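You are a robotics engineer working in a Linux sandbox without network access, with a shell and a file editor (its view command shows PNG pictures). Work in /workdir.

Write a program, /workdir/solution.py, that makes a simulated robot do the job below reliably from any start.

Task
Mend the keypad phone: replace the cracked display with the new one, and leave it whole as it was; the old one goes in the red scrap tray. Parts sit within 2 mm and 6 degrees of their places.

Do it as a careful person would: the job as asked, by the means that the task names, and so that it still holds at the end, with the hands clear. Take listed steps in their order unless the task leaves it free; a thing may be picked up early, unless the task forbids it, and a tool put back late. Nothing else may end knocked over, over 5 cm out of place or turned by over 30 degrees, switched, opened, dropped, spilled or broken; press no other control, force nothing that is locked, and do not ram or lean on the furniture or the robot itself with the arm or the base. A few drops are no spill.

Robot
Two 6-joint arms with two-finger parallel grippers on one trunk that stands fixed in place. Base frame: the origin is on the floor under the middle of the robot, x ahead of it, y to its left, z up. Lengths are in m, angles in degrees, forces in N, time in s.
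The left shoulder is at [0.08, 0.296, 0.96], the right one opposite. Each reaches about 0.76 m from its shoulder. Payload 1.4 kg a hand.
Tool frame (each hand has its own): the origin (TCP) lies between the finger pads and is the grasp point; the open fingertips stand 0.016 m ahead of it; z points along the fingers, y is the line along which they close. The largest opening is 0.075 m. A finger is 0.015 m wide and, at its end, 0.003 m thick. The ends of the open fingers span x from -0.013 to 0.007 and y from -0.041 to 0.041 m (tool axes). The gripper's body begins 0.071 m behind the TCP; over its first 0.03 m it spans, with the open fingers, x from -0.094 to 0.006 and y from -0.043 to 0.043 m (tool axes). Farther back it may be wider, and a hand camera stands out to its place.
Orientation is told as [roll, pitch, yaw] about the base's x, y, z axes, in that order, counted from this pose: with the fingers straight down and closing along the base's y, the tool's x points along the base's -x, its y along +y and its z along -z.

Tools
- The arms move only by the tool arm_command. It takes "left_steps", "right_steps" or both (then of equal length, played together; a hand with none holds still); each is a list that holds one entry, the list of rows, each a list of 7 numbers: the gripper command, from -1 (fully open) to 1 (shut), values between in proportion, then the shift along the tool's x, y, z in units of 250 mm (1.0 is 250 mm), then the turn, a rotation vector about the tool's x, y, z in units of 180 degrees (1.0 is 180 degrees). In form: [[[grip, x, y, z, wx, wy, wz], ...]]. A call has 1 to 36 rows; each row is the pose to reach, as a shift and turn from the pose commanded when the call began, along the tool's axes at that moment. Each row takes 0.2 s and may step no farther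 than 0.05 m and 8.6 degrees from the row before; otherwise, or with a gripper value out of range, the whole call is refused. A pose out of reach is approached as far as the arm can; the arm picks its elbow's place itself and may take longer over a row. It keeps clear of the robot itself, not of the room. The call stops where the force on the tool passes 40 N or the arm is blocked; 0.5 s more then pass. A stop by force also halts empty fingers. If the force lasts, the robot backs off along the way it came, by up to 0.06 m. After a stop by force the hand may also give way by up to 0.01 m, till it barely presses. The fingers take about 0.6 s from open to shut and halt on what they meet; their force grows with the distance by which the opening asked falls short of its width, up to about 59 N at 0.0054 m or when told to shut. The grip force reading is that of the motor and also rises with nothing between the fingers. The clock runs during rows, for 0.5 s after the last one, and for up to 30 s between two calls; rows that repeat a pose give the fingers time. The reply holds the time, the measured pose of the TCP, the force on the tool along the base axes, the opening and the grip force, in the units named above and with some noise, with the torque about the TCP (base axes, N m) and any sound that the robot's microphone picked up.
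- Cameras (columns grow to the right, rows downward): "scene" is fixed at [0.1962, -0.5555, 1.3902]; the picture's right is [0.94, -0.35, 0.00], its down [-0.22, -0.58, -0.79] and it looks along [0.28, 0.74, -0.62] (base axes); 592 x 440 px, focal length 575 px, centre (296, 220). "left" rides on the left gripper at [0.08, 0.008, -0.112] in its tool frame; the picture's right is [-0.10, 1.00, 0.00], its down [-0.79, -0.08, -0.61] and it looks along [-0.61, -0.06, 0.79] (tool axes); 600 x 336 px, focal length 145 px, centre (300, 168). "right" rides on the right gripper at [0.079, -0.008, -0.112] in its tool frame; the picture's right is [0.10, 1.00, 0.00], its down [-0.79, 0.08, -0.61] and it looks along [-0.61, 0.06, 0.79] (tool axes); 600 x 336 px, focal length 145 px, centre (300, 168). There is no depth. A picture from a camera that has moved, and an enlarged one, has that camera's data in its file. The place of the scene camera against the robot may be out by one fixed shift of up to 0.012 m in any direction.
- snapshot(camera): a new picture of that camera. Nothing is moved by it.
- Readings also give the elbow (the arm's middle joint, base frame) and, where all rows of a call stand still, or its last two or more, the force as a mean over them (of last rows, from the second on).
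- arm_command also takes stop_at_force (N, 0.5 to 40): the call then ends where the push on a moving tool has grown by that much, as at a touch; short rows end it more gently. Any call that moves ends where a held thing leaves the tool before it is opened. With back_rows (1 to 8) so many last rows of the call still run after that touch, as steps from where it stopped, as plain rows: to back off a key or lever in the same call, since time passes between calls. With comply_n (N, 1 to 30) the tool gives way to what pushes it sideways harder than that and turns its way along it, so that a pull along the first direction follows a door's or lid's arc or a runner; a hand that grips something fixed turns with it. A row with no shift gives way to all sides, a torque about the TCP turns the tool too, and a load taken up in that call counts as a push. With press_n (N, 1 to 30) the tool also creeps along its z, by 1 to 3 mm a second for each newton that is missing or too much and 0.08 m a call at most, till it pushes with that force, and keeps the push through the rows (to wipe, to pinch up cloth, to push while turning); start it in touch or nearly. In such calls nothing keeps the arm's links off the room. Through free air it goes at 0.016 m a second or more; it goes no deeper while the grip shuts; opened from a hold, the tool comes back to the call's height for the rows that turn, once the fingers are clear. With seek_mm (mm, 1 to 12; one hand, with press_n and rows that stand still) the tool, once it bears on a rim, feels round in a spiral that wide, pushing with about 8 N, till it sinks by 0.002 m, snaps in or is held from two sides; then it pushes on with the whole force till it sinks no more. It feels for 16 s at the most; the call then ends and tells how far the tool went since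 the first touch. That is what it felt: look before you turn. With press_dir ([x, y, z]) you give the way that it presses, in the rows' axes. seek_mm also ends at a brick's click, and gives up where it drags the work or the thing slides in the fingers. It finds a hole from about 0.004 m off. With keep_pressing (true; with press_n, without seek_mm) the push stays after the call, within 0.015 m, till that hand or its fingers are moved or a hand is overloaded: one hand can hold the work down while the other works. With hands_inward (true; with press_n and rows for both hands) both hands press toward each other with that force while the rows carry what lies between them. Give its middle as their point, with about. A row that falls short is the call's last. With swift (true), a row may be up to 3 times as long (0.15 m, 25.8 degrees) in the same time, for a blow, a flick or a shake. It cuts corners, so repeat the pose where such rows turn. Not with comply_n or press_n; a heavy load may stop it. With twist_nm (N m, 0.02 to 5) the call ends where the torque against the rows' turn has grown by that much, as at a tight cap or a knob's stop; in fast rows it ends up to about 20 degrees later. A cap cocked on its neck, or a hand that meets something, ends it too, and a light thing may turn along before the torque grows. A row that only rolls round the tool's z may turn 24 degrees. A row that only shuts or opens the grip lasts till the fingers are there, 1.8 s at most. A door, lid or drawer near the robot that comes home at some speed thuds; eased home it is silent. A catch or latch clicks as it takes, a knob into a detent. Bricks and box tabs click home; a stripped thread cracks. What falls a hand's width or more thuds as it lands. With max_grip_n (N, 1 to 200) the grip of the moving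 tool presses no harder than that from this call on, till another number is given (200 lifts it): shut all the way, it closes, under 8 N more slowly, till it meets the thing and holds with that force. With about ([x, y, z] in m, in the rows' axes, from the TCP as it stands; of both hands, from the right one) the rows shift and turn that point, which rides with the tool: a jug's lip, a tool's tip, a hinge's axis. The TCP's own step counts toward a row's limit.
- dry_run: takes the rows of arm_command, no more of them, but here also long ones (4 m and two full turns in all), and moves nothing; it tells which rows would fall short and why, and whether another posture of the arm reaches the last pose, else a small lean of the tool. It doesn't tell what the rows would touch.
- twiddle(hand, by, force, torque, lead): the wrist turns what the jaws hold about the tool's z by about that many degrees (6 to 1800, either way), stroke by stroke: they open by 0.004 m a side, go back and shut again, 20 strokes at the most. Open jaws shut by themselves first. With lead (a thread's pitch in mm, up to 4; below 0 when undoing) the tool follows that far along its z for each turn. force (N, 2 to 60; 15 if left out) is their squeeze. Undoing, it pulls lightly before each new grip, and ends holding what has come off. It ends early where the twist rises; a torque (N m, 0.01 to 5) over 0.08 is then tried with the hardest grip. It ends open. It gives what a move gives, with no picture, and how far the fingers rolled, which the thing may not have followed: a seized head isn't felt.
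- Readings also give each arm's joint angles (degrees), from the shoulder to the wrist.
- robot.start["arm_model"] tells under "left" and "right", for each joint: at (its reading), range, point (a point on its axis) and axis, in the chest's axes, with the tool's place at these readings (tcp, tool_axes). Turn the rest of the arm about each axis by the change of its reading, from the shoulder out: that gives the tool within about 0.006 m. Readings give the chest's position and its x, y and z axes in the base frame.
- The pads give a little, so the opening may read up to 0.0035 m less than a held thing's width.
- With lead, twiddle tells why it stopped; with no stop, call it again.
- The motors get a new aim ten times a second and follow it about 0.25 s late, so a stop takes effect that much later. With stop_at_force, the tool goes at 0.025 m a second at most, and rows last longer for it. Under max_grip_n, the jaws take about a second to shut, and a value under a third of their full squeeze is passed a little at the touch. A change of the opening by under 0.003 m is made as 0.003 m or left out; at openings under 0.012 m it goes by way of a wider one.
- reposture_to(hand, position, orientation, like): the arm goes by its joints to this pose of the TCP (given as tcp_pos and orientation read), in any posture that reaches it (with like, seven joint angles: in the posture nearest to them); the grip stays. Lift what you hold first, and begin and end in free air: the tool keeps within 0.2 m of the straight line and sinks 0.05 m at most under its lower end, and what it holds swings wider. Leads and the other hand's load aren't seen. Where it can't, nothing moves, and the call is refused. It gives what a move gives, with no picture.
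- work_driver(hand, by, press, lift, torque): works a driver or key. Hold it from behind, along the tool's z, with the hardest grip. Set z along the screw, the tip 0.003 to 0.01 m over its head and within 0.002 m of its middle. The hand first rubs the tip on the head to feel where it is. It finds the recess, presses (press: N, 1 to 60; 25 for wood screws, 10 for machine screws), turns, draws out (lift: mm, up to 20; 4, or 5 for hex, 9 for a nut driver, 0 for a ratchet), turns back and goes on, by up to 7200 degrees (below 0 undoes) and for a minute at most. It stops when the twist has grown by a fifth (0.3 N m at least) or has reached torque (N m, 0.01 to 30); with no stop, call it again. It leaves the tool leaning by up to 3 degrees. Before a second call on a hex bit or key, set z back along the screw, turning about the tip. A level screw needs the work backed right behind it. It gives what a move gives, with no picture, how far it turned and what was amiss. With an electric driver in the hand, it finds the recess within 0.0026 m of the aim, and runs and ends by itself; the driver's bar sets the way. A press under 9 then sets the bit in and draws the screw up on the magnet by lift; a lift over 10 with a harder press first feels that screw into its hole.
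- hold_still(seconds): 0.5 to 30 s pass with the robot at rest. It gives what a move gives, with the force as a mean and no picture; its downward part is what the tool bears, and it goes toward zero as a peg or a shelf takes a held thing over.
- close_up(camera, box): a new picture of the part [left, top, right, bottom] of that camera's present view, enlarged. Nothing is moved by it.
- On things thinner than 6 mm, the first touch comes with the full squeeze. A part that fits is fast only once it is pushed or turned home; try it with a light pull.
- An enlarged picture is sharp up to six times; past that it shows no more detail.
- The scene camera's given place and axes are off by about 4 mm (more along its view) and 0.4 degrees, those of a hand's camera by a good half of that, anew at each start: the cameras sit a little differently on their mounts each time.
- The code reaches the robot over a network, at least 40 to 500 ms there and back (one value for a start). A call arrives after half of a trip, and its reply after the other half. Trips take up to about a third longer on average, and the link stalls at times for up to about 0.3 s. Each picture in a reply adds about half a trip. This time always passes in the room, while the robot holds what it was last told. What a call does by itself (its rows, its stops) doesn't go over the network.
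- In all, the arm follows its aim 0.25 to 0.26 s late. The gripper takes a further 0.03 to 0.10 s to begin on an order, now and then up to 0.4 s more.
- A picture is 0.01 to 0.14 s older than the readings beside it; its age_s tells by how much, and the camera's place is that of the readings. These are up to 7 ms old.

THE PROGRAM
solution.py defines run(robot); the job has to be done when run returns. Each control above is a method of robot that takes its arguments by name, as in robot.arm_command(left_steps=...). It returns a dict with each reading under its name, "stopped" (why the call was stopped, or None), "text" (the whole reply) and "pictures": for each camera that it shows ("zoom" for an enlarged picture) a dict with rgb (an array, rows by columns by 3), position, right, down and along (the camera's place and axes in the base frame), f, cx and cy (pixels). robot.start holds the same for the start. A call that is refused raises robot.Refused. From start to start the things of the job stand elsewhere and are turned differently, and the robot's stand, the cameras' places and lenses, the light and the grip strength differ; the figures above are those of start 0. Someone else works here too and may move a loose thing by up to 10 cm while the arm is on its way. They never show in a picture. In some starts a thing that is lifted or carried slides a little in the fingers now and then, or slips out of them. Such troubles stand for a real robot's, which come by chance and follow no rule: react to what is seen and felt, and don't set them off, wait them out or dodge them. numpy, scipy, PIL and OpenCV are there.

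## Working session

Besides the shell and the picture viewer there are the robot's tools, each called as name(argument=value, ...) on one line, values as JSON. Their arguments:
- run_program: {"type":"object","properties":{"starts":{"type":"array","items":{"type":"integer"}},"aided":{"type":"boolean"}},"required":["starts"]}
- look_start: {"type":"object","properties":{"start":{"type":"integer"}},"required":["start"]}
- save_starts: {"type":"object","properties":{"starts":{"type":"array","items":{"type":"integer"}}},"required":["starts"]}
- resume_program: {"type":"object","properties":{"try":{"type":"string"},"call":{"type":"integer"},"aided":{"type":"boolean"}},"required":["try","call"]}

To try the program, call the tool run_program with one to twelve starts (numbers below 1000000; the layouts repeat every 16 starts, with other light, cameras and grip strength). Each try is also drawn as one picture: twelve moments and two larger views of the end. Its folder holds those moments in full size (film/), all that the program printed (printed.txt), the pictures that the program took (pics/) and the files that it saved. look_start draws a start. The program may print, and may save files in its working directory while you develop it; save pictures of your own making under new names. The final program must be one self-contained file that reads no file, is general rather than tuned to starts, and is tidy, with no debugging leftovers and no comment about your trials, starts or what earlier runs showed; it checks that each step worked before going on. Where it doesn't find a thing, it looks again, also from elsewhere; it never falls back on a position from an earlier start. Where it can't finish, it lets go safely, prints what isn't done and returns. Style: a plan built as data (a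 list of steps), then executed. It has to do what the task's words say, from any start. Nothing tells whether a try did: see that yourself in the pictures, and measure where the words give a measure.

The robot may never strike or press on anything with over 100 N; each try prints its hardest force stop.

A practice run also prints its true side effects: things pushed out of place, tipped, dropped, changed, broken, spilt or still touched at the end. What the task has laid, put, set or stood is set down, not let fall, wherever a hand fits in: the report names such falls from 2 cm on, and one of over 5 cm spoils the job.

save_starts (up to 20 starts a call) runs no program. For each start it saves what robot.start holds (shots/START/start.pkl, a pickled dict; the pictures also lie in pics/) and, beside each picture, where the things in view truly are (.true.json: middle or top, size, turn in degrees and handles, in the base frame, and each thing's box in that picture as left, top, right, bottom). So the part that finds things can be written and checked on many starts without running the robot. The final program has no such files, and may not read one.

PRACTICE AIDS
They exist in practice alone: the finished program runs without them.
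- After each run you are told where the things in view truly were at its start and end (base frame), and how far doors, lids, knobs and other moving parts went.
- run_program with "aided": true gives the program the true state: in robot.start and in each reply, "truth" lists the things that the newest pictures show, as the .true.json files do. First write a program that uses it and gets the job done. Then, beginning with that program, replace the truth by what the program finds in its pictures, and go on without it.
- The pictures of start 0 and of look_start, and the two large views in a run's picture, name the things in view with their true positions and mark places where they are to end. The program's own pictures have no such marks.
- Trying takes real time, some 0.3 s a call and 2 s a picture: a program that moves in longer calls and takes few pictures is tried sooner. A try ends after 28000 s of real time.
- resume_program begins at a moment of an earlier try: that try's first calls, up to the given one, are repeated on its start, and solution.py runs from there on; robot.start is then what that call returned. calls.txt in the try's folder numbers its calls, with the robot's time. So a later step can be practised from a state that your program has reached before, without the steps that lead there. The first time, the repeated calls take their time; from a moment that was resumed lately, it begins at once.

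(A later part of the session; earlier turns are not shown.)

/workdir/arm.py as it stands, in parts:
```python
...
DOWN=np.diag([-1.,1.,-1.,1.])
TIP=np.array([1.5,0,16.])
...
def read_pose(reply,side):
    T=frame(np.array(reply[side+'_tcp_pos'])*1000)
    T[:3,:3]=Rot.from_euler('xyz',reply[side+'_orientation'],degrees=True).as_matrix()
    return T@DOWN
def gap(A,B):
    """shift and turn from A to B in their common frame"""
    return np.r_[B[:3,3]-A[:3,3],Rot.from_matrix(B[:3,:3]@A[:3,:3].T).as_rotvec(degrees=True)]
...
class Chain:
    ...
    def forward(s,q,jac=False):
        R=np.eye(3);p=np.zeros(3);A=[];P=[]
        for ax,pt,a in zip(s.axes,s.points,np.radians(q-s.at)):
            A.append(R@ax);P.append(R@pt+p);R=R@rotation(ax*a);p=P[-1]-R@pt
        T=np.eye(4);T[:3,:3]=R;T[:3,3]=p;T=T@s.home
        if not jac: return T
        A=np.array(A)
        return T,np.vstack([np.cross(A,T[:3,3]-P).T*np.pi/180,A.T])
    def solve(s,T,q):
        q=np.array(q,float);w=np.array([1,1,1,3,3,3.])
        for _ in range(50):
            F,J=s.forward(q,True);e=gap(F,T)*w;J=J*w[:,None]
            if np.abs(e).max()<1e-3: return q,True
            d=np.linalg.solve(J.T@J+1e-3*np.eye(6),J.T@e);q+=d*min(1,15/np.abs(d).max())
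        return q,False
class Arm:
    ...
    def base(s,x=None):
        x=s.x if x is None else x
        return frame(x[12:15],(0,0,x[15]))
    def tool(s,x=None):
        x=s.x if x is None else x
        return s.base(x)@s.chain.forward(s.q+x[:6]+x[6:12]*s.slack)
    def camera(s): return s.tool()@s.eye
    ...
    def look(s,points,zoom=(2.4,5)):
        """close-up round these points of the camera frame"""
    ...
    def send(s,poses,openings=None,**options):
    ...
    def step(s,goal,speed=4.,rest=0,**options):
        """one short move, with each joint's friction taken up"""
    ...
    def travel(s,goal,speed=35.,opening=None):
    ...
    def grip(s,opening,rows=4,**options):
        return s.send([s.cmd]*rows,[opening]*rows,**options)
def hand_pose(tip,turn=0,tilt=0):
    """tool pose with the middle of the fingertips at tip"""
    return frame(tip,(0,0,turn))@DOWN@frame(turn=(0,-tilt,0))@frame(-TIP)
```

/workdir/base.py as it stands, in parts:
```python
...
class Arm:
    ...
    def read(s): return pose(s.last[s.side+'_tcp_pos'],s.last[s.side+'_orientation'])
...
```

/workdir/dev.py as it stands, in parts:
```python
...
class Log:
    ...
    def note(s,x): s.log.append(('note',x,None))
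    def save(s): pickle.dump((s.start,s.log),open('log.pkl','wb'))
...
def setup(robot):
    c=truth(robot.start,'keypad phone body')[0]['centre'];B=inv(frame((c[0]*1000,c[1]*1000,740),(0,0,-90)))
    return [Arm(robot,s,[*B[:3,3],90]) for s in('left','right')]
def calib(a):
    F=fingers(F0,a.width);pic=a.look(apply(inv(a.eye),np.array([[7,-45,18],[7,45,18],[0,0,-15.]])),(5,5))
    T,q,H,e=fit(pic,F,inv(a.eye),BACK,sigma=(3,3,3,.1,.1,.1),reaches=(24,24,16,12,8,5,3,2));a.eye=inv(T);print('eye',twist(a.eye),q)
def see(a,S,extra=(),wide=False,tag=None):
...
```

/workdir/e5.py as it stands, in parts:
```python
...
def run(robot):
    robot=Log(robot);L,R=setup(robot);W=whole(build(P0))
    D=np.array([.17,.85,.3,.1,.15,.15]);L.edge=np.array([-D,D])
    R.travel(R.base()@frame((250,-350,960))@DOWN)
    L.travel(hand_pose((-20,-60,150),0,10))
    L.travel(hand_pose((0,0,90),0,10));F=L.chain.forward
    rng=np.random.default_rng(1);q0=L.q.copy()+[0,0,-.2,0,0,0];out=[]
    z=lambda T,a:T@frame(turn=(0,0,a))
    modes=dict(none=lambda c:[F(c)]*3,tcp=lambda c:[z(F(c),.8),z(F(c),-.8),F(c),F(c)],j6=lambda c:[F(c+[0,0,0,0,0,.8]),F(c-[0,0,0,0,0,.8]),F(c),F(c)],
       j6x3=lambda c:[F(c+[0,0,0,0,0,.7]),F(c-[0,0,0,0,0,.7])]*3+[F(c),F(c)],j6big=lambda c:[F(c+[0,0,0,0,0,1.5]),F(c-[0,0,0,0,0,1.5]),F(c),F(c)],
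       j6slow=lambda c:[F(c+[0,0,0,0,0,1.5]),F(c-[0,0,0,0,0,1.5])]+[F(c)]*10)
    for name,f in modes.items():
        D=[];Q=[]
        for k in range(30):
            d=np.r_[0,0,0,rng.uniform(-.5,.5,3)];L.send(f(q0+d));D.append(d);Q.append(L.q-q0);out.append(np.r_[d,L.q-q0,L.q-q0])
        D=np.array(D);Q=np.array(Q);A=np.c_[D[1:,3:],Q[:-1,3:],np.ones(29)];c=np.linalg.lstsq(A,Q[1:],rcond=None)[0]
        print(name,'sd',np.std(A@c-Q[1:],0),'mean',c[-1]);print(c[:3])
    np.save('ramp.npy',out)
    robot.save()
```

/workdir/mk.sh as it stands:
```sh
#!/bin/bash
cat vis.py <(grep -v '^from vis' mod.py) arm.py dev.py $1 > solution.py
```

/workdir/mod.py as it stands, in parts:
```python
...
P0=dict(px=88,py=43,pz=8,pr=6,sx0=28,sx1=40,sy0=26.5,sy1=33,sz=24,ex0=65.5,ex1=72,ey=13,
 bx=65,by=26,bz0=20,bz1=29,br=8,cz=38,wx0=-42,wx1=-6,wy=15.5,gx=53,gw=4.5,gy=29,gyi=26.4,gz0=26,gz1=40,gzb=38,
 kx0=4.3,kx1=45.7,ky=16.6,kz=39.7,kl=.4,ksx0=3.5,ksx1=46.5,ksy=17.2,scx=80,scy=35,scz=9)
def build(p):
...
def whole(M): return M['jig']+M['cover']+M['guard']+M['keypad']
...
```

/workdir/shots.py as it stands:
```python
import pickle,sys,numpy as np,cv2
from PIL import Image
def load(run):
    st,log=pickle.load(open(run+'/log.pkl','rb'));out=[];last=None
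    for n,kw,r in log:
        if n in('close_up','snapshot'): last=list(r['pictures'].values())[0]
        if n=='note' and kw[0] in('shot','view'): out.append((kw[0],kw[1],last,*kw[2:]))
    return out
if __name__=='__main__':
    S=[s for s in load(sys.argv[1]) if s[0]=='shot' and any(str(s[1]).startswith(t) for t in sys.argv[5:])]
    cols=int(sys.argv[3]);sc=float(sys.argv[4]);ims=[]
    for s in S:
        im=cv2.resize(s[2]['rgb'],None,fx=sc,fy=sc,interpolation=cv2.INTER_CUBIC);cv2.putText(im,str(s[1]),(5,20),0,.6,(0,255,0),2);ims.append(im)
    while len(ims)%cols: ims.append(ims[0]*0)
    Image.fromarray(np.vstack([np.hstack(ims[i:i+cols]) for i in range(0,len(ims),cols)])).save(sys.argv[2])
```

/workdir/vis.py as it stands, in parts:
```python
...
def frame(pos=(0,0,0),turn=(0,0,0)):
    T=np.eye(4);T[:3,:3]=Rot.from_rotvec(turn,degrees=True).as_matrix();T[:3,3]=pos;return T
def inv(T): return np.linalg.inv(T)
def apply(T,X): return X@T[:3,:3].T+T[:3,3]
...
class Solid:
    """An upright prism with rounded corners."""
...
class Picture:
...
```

View /workdir/m.png

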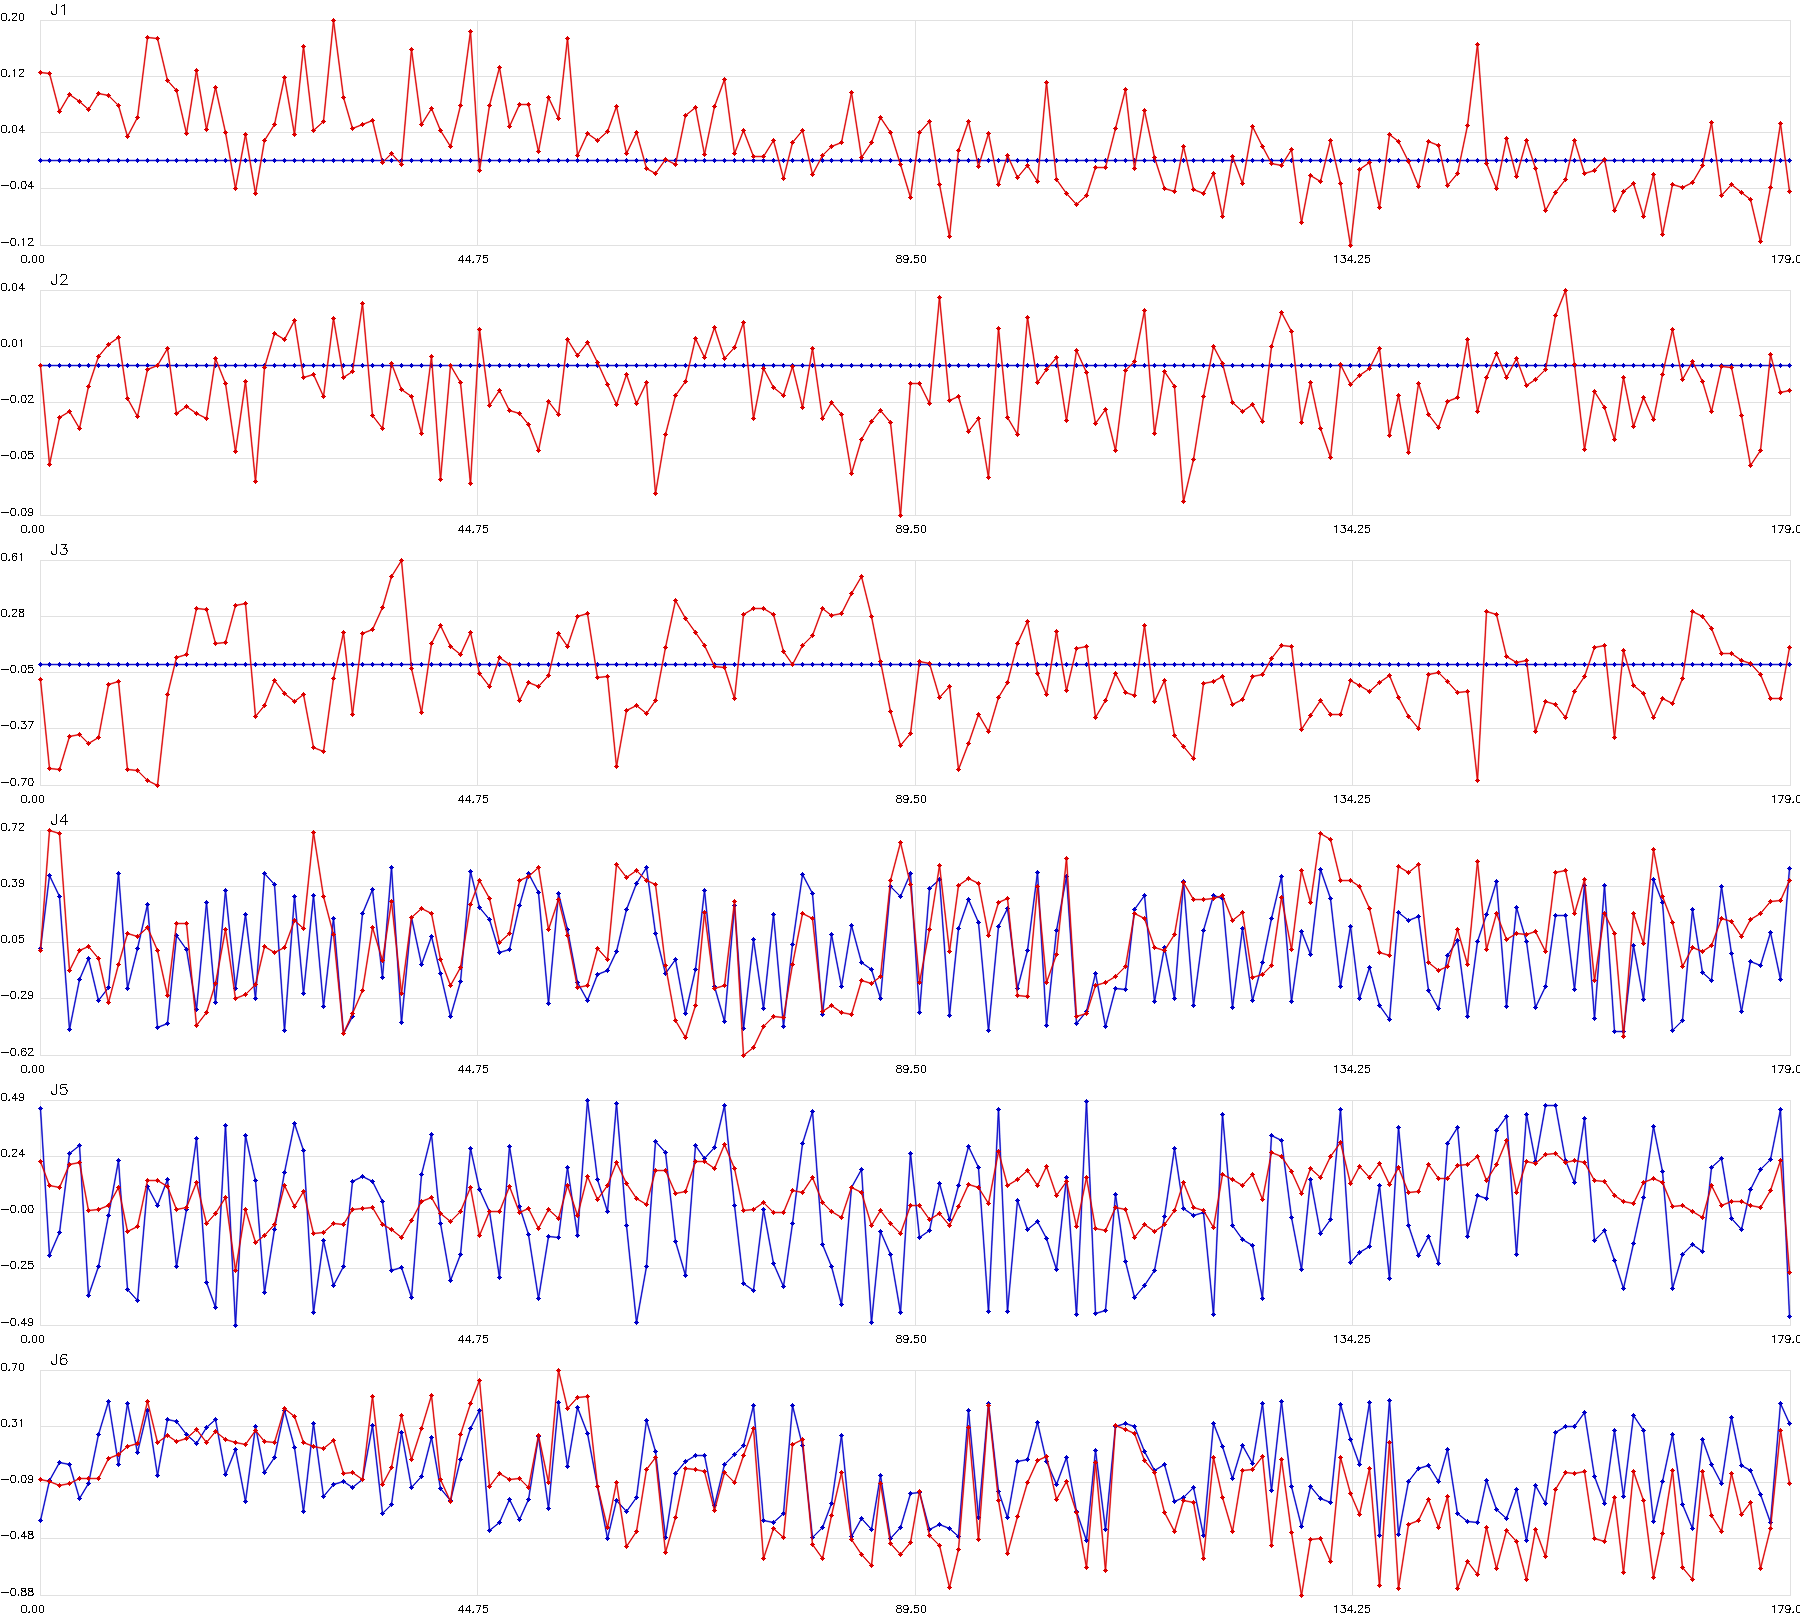

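```bash
cd /workdir && cat > e3.py <<'EOF'
def tipgap(a,G): return gap(G@frame(TIP),a.tool()@frame(TIP))
def lookjig(a,S):
    q,d=see(a,S);return q
def relax(a): a.send([a.chain.forward(a.q+[0,0,-.2,0,0,0])])
def descend(a,G,S,tol=1.3):
    a.travel(frame((0,0,20))@G,speed=10);lookjig(a,S)
    a.step(G,speed=2);relax(a);q=lookjig(a,S);print(' at',tipgap(a,G),round(q,2))
    for k in range(6):
        if np.abs(tipgap(a,G)[:3]).max()<tol: break
        a.step(G,speed=2);relax(a);q=lookjig(a,S);print(' at',tipgap(a,G),round(q,2))
def shot(a,z=5,tag='hand'):
    p=a.look(apply(inv(a.eye),np.array([[7,-35,18],[7,35,18],[0,0,-5.]])),(z,z));a.robot.note(('shot',tag,inv(a.camera()),a.eye.copy(),a.width))
def aimshot(a,p,tag,z=6):
    a.look(apply(inv(a.camera()),np.array([p],float)),(z,z));a.robot.note(('shot',tag,inv(a.camera()),a.eye.copy(),a.width))
def tour(a,S,tag,xs):
    for x in xs:
      for turn,tilt in((0,-25),(0,25),(90,0),(90,35),(150,15)):
        G=hand_pose((x,0,42),turn,tilt)@frame((-40,0,0))
        G[2,3]+=48-apply(G,TIP)[2]
        a.travel(G);q=lookjig(a,S);aimshot(a,(x,0,30),tag);print(tag,x,turn,tilt,round(q,2))
      a.travel(hand_pose((x,0,90),60))
def run(robot):
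    robot=Log(robot);L,R=setup(robot);M=build(P0);W=whole(M)
    R.travel(R.base()@frame((250,-350,960))@DOWN)
    L.travel(hand_pose((-20,-60,150),0,0));calib(L)
    L.travel(hand_pose((0,0,100),0,0));print(*see(L,W,wide=True),L.x)
    J=M['jig'][:-1]+[Solid(-66,66,-27,27,20,36,'unknown',edges='')]
    jobs=[('g1',(-53,0,30),75,(100,-100),26.3,M['jig']+M['cover']+M['keypad']),('g2',(53,0,30),75,(135,-100),26.3,M['jig']+M['cover']+M['keypad']),('cover',(0,0,31),70,(0,-100),29,W[:-22]+M['keypad']),
       ('keypad',(25,0,35.5),55,(-135,0),30.5,J),('retainer',(-24,0,31),55,(-200,0),29,J),('display',(-24,0,32),50,(-260,0),29,J)]
    try:
      for name,p,w,park,foot,S in jobs:
        G=hand_pose(p);L.travel(frame((0,0,50))@G,opening=w);lookjig(L,S)
        descend(L,G,S);shot(L)
        L.grip(0,rows=6,max_grip_n=25);print(name,L.width,L.squeeze,L.force,tipgap(L,G));shot(L,tag='grip '+name)
        C=L.cmd.copy();F=[]
        for h in range(8,70,5):
            L.send([frame((0,0,h))@C]*2);F.append((L.force[2],tipgap(L,G)[2]))
            if 'heard' in L.reply['text']: print(h,L.reply['text'].split('heard')[1].split('\n')[0])
            if F[-1][1]>5 or L.reply['stopped']: break
        print(np.array(F).T)
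        L.travel(frame((0,0,50))@G);shot(L,tag='held '+name)
        if name in('cover','retainer','keypad','g1'):
            L.travel(hand_pose((60,-60,170),0,0));L.travel(hand_pose((150,-60,170),0,70))
            for c in('right','scene'):
                robot.snapshot(camera=c);robot.note(('shot','under '+name))
            t=[t for t in robot.log[-4][2]['truth'] if 'centre' in t and t['centre'][2]>.85 and 'leaf' not in t['name']]
            if t: b=t[0]['box'];u,v=(b[0]+b[2])/2,(b[1]+b[3])/2;robot.close_up(camera='right',box=[int(u-50),int(v-28),int(u+50),int(v+28)]);robot.note(('shot','zunder '+name))
            L.travel(hand_pose((60,-60,170),0,0))
        P=hand_pose((*park,p[2]-foot))
        L.travel(frame((0,0,70))@P);L.travel(frame((0,0,15))@P,speed=10);L.step(P,speed=2);print(' park',tipgap(L,P),L.force);relax(L)
        L.grip(w);L.travel(frame((0,0,20))@P,speed=10);L.grip(75);aimshot(L,(*park,4),'park '+name)
        L.travel(hand_pose((*park,30),70,20));aimshot(L,(*park,4),'park '+name);L.travel(frame((0,0,70))@P)
        if name=='cover': tour(L,J,'open',[0])
        if name=='keypad': tour(L,J,'nokey',[10])
      tour(L,J,'bare',[-45,-10,40])
    finally: robot.save()
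EOF
sed -i 's/R.travel(R.base()@frame((250,-350,960))@DOWN)/R.travel(R.base()@frame((300,-330,900))@DOWN);R.travel(R.base()@frame((330,-260,830),(0,0,-90))@DOWN@frame(turn=(0,0,0)))/' e3.py; grep -n "R.travel" e3.py; python3 - <<'EOF'
s=open('/workdir/e3.py').read()
s=s.replace("R.travel(R.base()@frame((330,-260,830),(0,0,-90))@DOWN@frame(turn=(0,0,0)))","R.travel(R.base()@frame((340,-220,850),(0,0,80))@DOWN@frame(turn=(0,-55,0)))")
s=s.replace("L.travel(hand_pose((150,-60,170),0,70))","L.travel(hand_pose((130,-60,190),0,60))")
open('/workdir/e3.py','w').write(s)
EOF
./mk.sh e3.py; python3 - <<'EOF'
import pickle
exec(open('/workdir/vis.py').read());exec(open('/workdir/arm.py').read())
np.set_printoptions(suppress=True,precision=1)
st=pickle.load(open('/workdir/shots/2/start.pkl','rb'))
R=Chain(st,'right');T=frame((340,-220,850),(0,0,80))@DOWN@frame(turn=(0,-55,0));print(R.solve(T,R.at),R.limits.T)
eye=inv(read_pose(st,'right'))@Picture(st['pictures']['right']).pose;print((T@eye)[:3,2:].T)
L=Chain(st,'left');B=frame((400,85,740),(0,0,-90));T=B@hand_pose((130,-60,190),0,60);print(L.solve(T,L.at),T[:3,2:].T)
EOF
```

```text
24:    R.travel(R.base()@frame((300,-330,900))@DOWN);R.travel(R.base()@frame((330,-260,830),(0,0,-90))@DOWN@frame(turn=(0,0,0)))
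(array([ -6.4,   9.8, 134.8,  30.3,  35.2, -83.8]), True) [[-148.  -88.    2.  -88.    2. -118.]
 [ 173.  118.  175.   88.  178.  118.]]
[[   0.1    1.     0. ]
 [ 323.5 -356.4  849.5]]
(array([ 36.9,  10.6, 118.4,   4.9,  46.1, -33.7]), True) [[  0.   -0.9  -0.5]
 [340.  -31.9 939.3]]
```

run_program(starts=[2], aided=true)

```text
start 2: the program crashed; ended at 33 s after 28 calls; force stops 0; side effects: kp guard0 is still touched; picture: runs/021_start2/film.png
truly, at the start (base frame, m): new display middle [0.278, 0.222, 0.755], turned -68.0 degrees; keypad middle [0.4, 0.06, 0.775], turned -90.0 degrees; keypad phone body middle [0.4, 0.085, 0.766], turned -90.0 degrees; blue front cover middle [0.4, 0.085, 0.774], turned -90.0 degrees; yellow guard middle [0.4, 0.138, 0.773], turned -90.0 degrees; yellow guard middle [0.4, 0.032, 0.773], turned -90.0 degrees; cracked display middle [0.4, 0.109, 0.771], turned -90.0 degrees; red scrap tray inside top [0.42, -0.215, 0.744], turned -90.0 degrees; display rest board middle [0.278, 0.222, 0.746], turned -72.0 degrees; red scrap tray middle [0.42, -0.215, 0.751], turned -90.0 degrees; phone repair leaflet middle [0.578, 0.081, 0.873], turned -87.0 degrees
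truly, at the end (base frame, m): new display middle [0.278, 0.222, 0.755], turned -68.0 degrees; keypad middle [0.4, 0.06, 0.775], turned -90.0 degrees; keypad phone body middle [0.4, 0.085, 0.766], turned -90.0 degrees; steel retainer middle [0.4, 0.105, 0.772], turned -90.0 degrees; blue front cover middle [0.4, 0.085, 0.774], turned -90.0 degrees; yellow guard middle [0.339, -0.038, 0.931], turned -90.0 degrees; yellow guard middle [0.4, 0.032, 0.773], turned -90.0 degrees; cracked display middle [0.4, 0.109, 0.771], turned -90.0 degrees; red scrap tray inside top [0.42, -0.215, 0.744], turned -90.0 degrees; red scrap tray middle [0.42, -0.215, 0.751], turned -90.0 degrees; phone repair leaflet middle [0.578, 0.081, 0.873], turned -87.0 degrees; display rest board middle [0.278, 0.222, 0.746], turned -72.0 degrees; aluminium plunger middle [0.352, -0.541, 0.781], turned -90.0 degrees; aluminium plunger middle [0.296, -0.541, 0.781], turned -90.0 degrees; blue cartridge middle [0.464, -0.541, 0.789], turned -90.0 degrees; cartridge board middle [0.38, -0.565, 0.749], turned -90.0 degrees
eye [  77.67    7.05 -109.13  -28.42  -31.45   91.78] 0.9056603773584906
0.9295392953929539 [-7.03  0.77 -0.78 -1.76  1.89  1.33] [  -0.28    0.44    0.39    1.71    0.42    0.81    0.15   -0.      0.      0.      0.      0.     88.45 -391.93 -737.7    90.25]
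 at [-0.55 -0.01 -1.68 -0.2   0.28  0.17] 0.9
 at [ 0.57  0.28 -0.95  0.18 -0.3  -0.28] 0.9
g1 57.4 21.5 [ 0.1 -0.1  0.6] [ 1.14 -0.06 -0.99  0.13 -0.44 -0.29]
13 : pop
[[-3.4  -1.4  -1.2 ]
 [-0.6   1.91 10.38]]
Traceback (most recent call last):
  File "solution.py", line 393, in run
    if t: b=t[0]['box'];u,v=(b[0]+b[2])/2,(b[1]+b[3])/2;robot.close_up(camera='right',box=[int(u-50),int(v-28),int(u+50),int(v+28)]);robot.note(('shot','zunder '+name))
            ~~~~^^^^^^^
KeyError: 'box'
```

```bash
cd /workdir && grep -v '^ at\|^bare\|^open\|^nokey' runs/021_start2/printed.txt | head -50; python3 shots.py runs/021_start2 m.png 3 1.1 bare;python3 shots.py runs/021_start2 m2.png 3 1.1 zunder park
```

```text
eye [  77.67    7.05 -109.13  -28.42  -31.45   91.78] 0.9056603773584906
0.9295392953929539 [-7.03  0.77 -0.78 -1.76  1.89  1.33] [  -0.28    0.44    0.39    1.71    0.42    0.81    0.15   -0.      0.      0.      0.      0.     88.45 -391.93 -737.7    90.25]
g1 57.4 21.5 [ 0.1 -0.1  0.6] [ 1.14 -0.06 -0.99  0.13 -0.44 -0.29]
13 : pop
[[-3.4  -1.4  -1.2 ]
 [-0.6   1.91 10.38]]
Traceback (most recent call last):
  File "solution.py", line 393, in run
    if t: b=t[0]['box'];u,v=(b[0]+b[2])/2,(b[1]+b[3])/2;robot.close_up(camera='right',box=[int(u-50),int(v-28),int(u+50),int(v+28)]);robot.note(('shot','zunder '+name))
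            ~~~~^^^^^^^
KeyError: 'box'Traceback (most recent call last):
  File "/workdir/shots.py", line 15, in <module>
    Image.fromarray(np.vstack([np.hstack(ims[i:i+cols]) for i in range(0,len(ims),cols)])).save(sys.argv[2])
                    ~~~~~~~~~^^^^^^^^^^^^^^^^^^^^^^^^^^^^^^^^^^^^^^^^^^^^^^^^^^^^^^^^^^^^
    return _nx.concatenate(arrs, 0, dtype=dtype, casting=casting)
           ~~~~~~~~~~~~~~~^^^^^^^^^^^^^^^^^^^^^^^^^^^^^^^^^^^^^^^
ValueError: need at least one array to concatenate
Traceback (most recent call last):
  File "/workdir/shots.py", line 15, in <module>
    Image.fromarray(np.vstack([np.hstack(ims[i:i+cols]) for i in range(0,len(ims),cols)])).save(sys.argv[2])
                    ~~~~~~~~~^^^^^^^^^^^^^^^^^^^^^^^^^^^^^^^^^^^^^^^^^^^^^^^^^^^^^^^^^^^^
ValueError: need at least one array to concatenate
```

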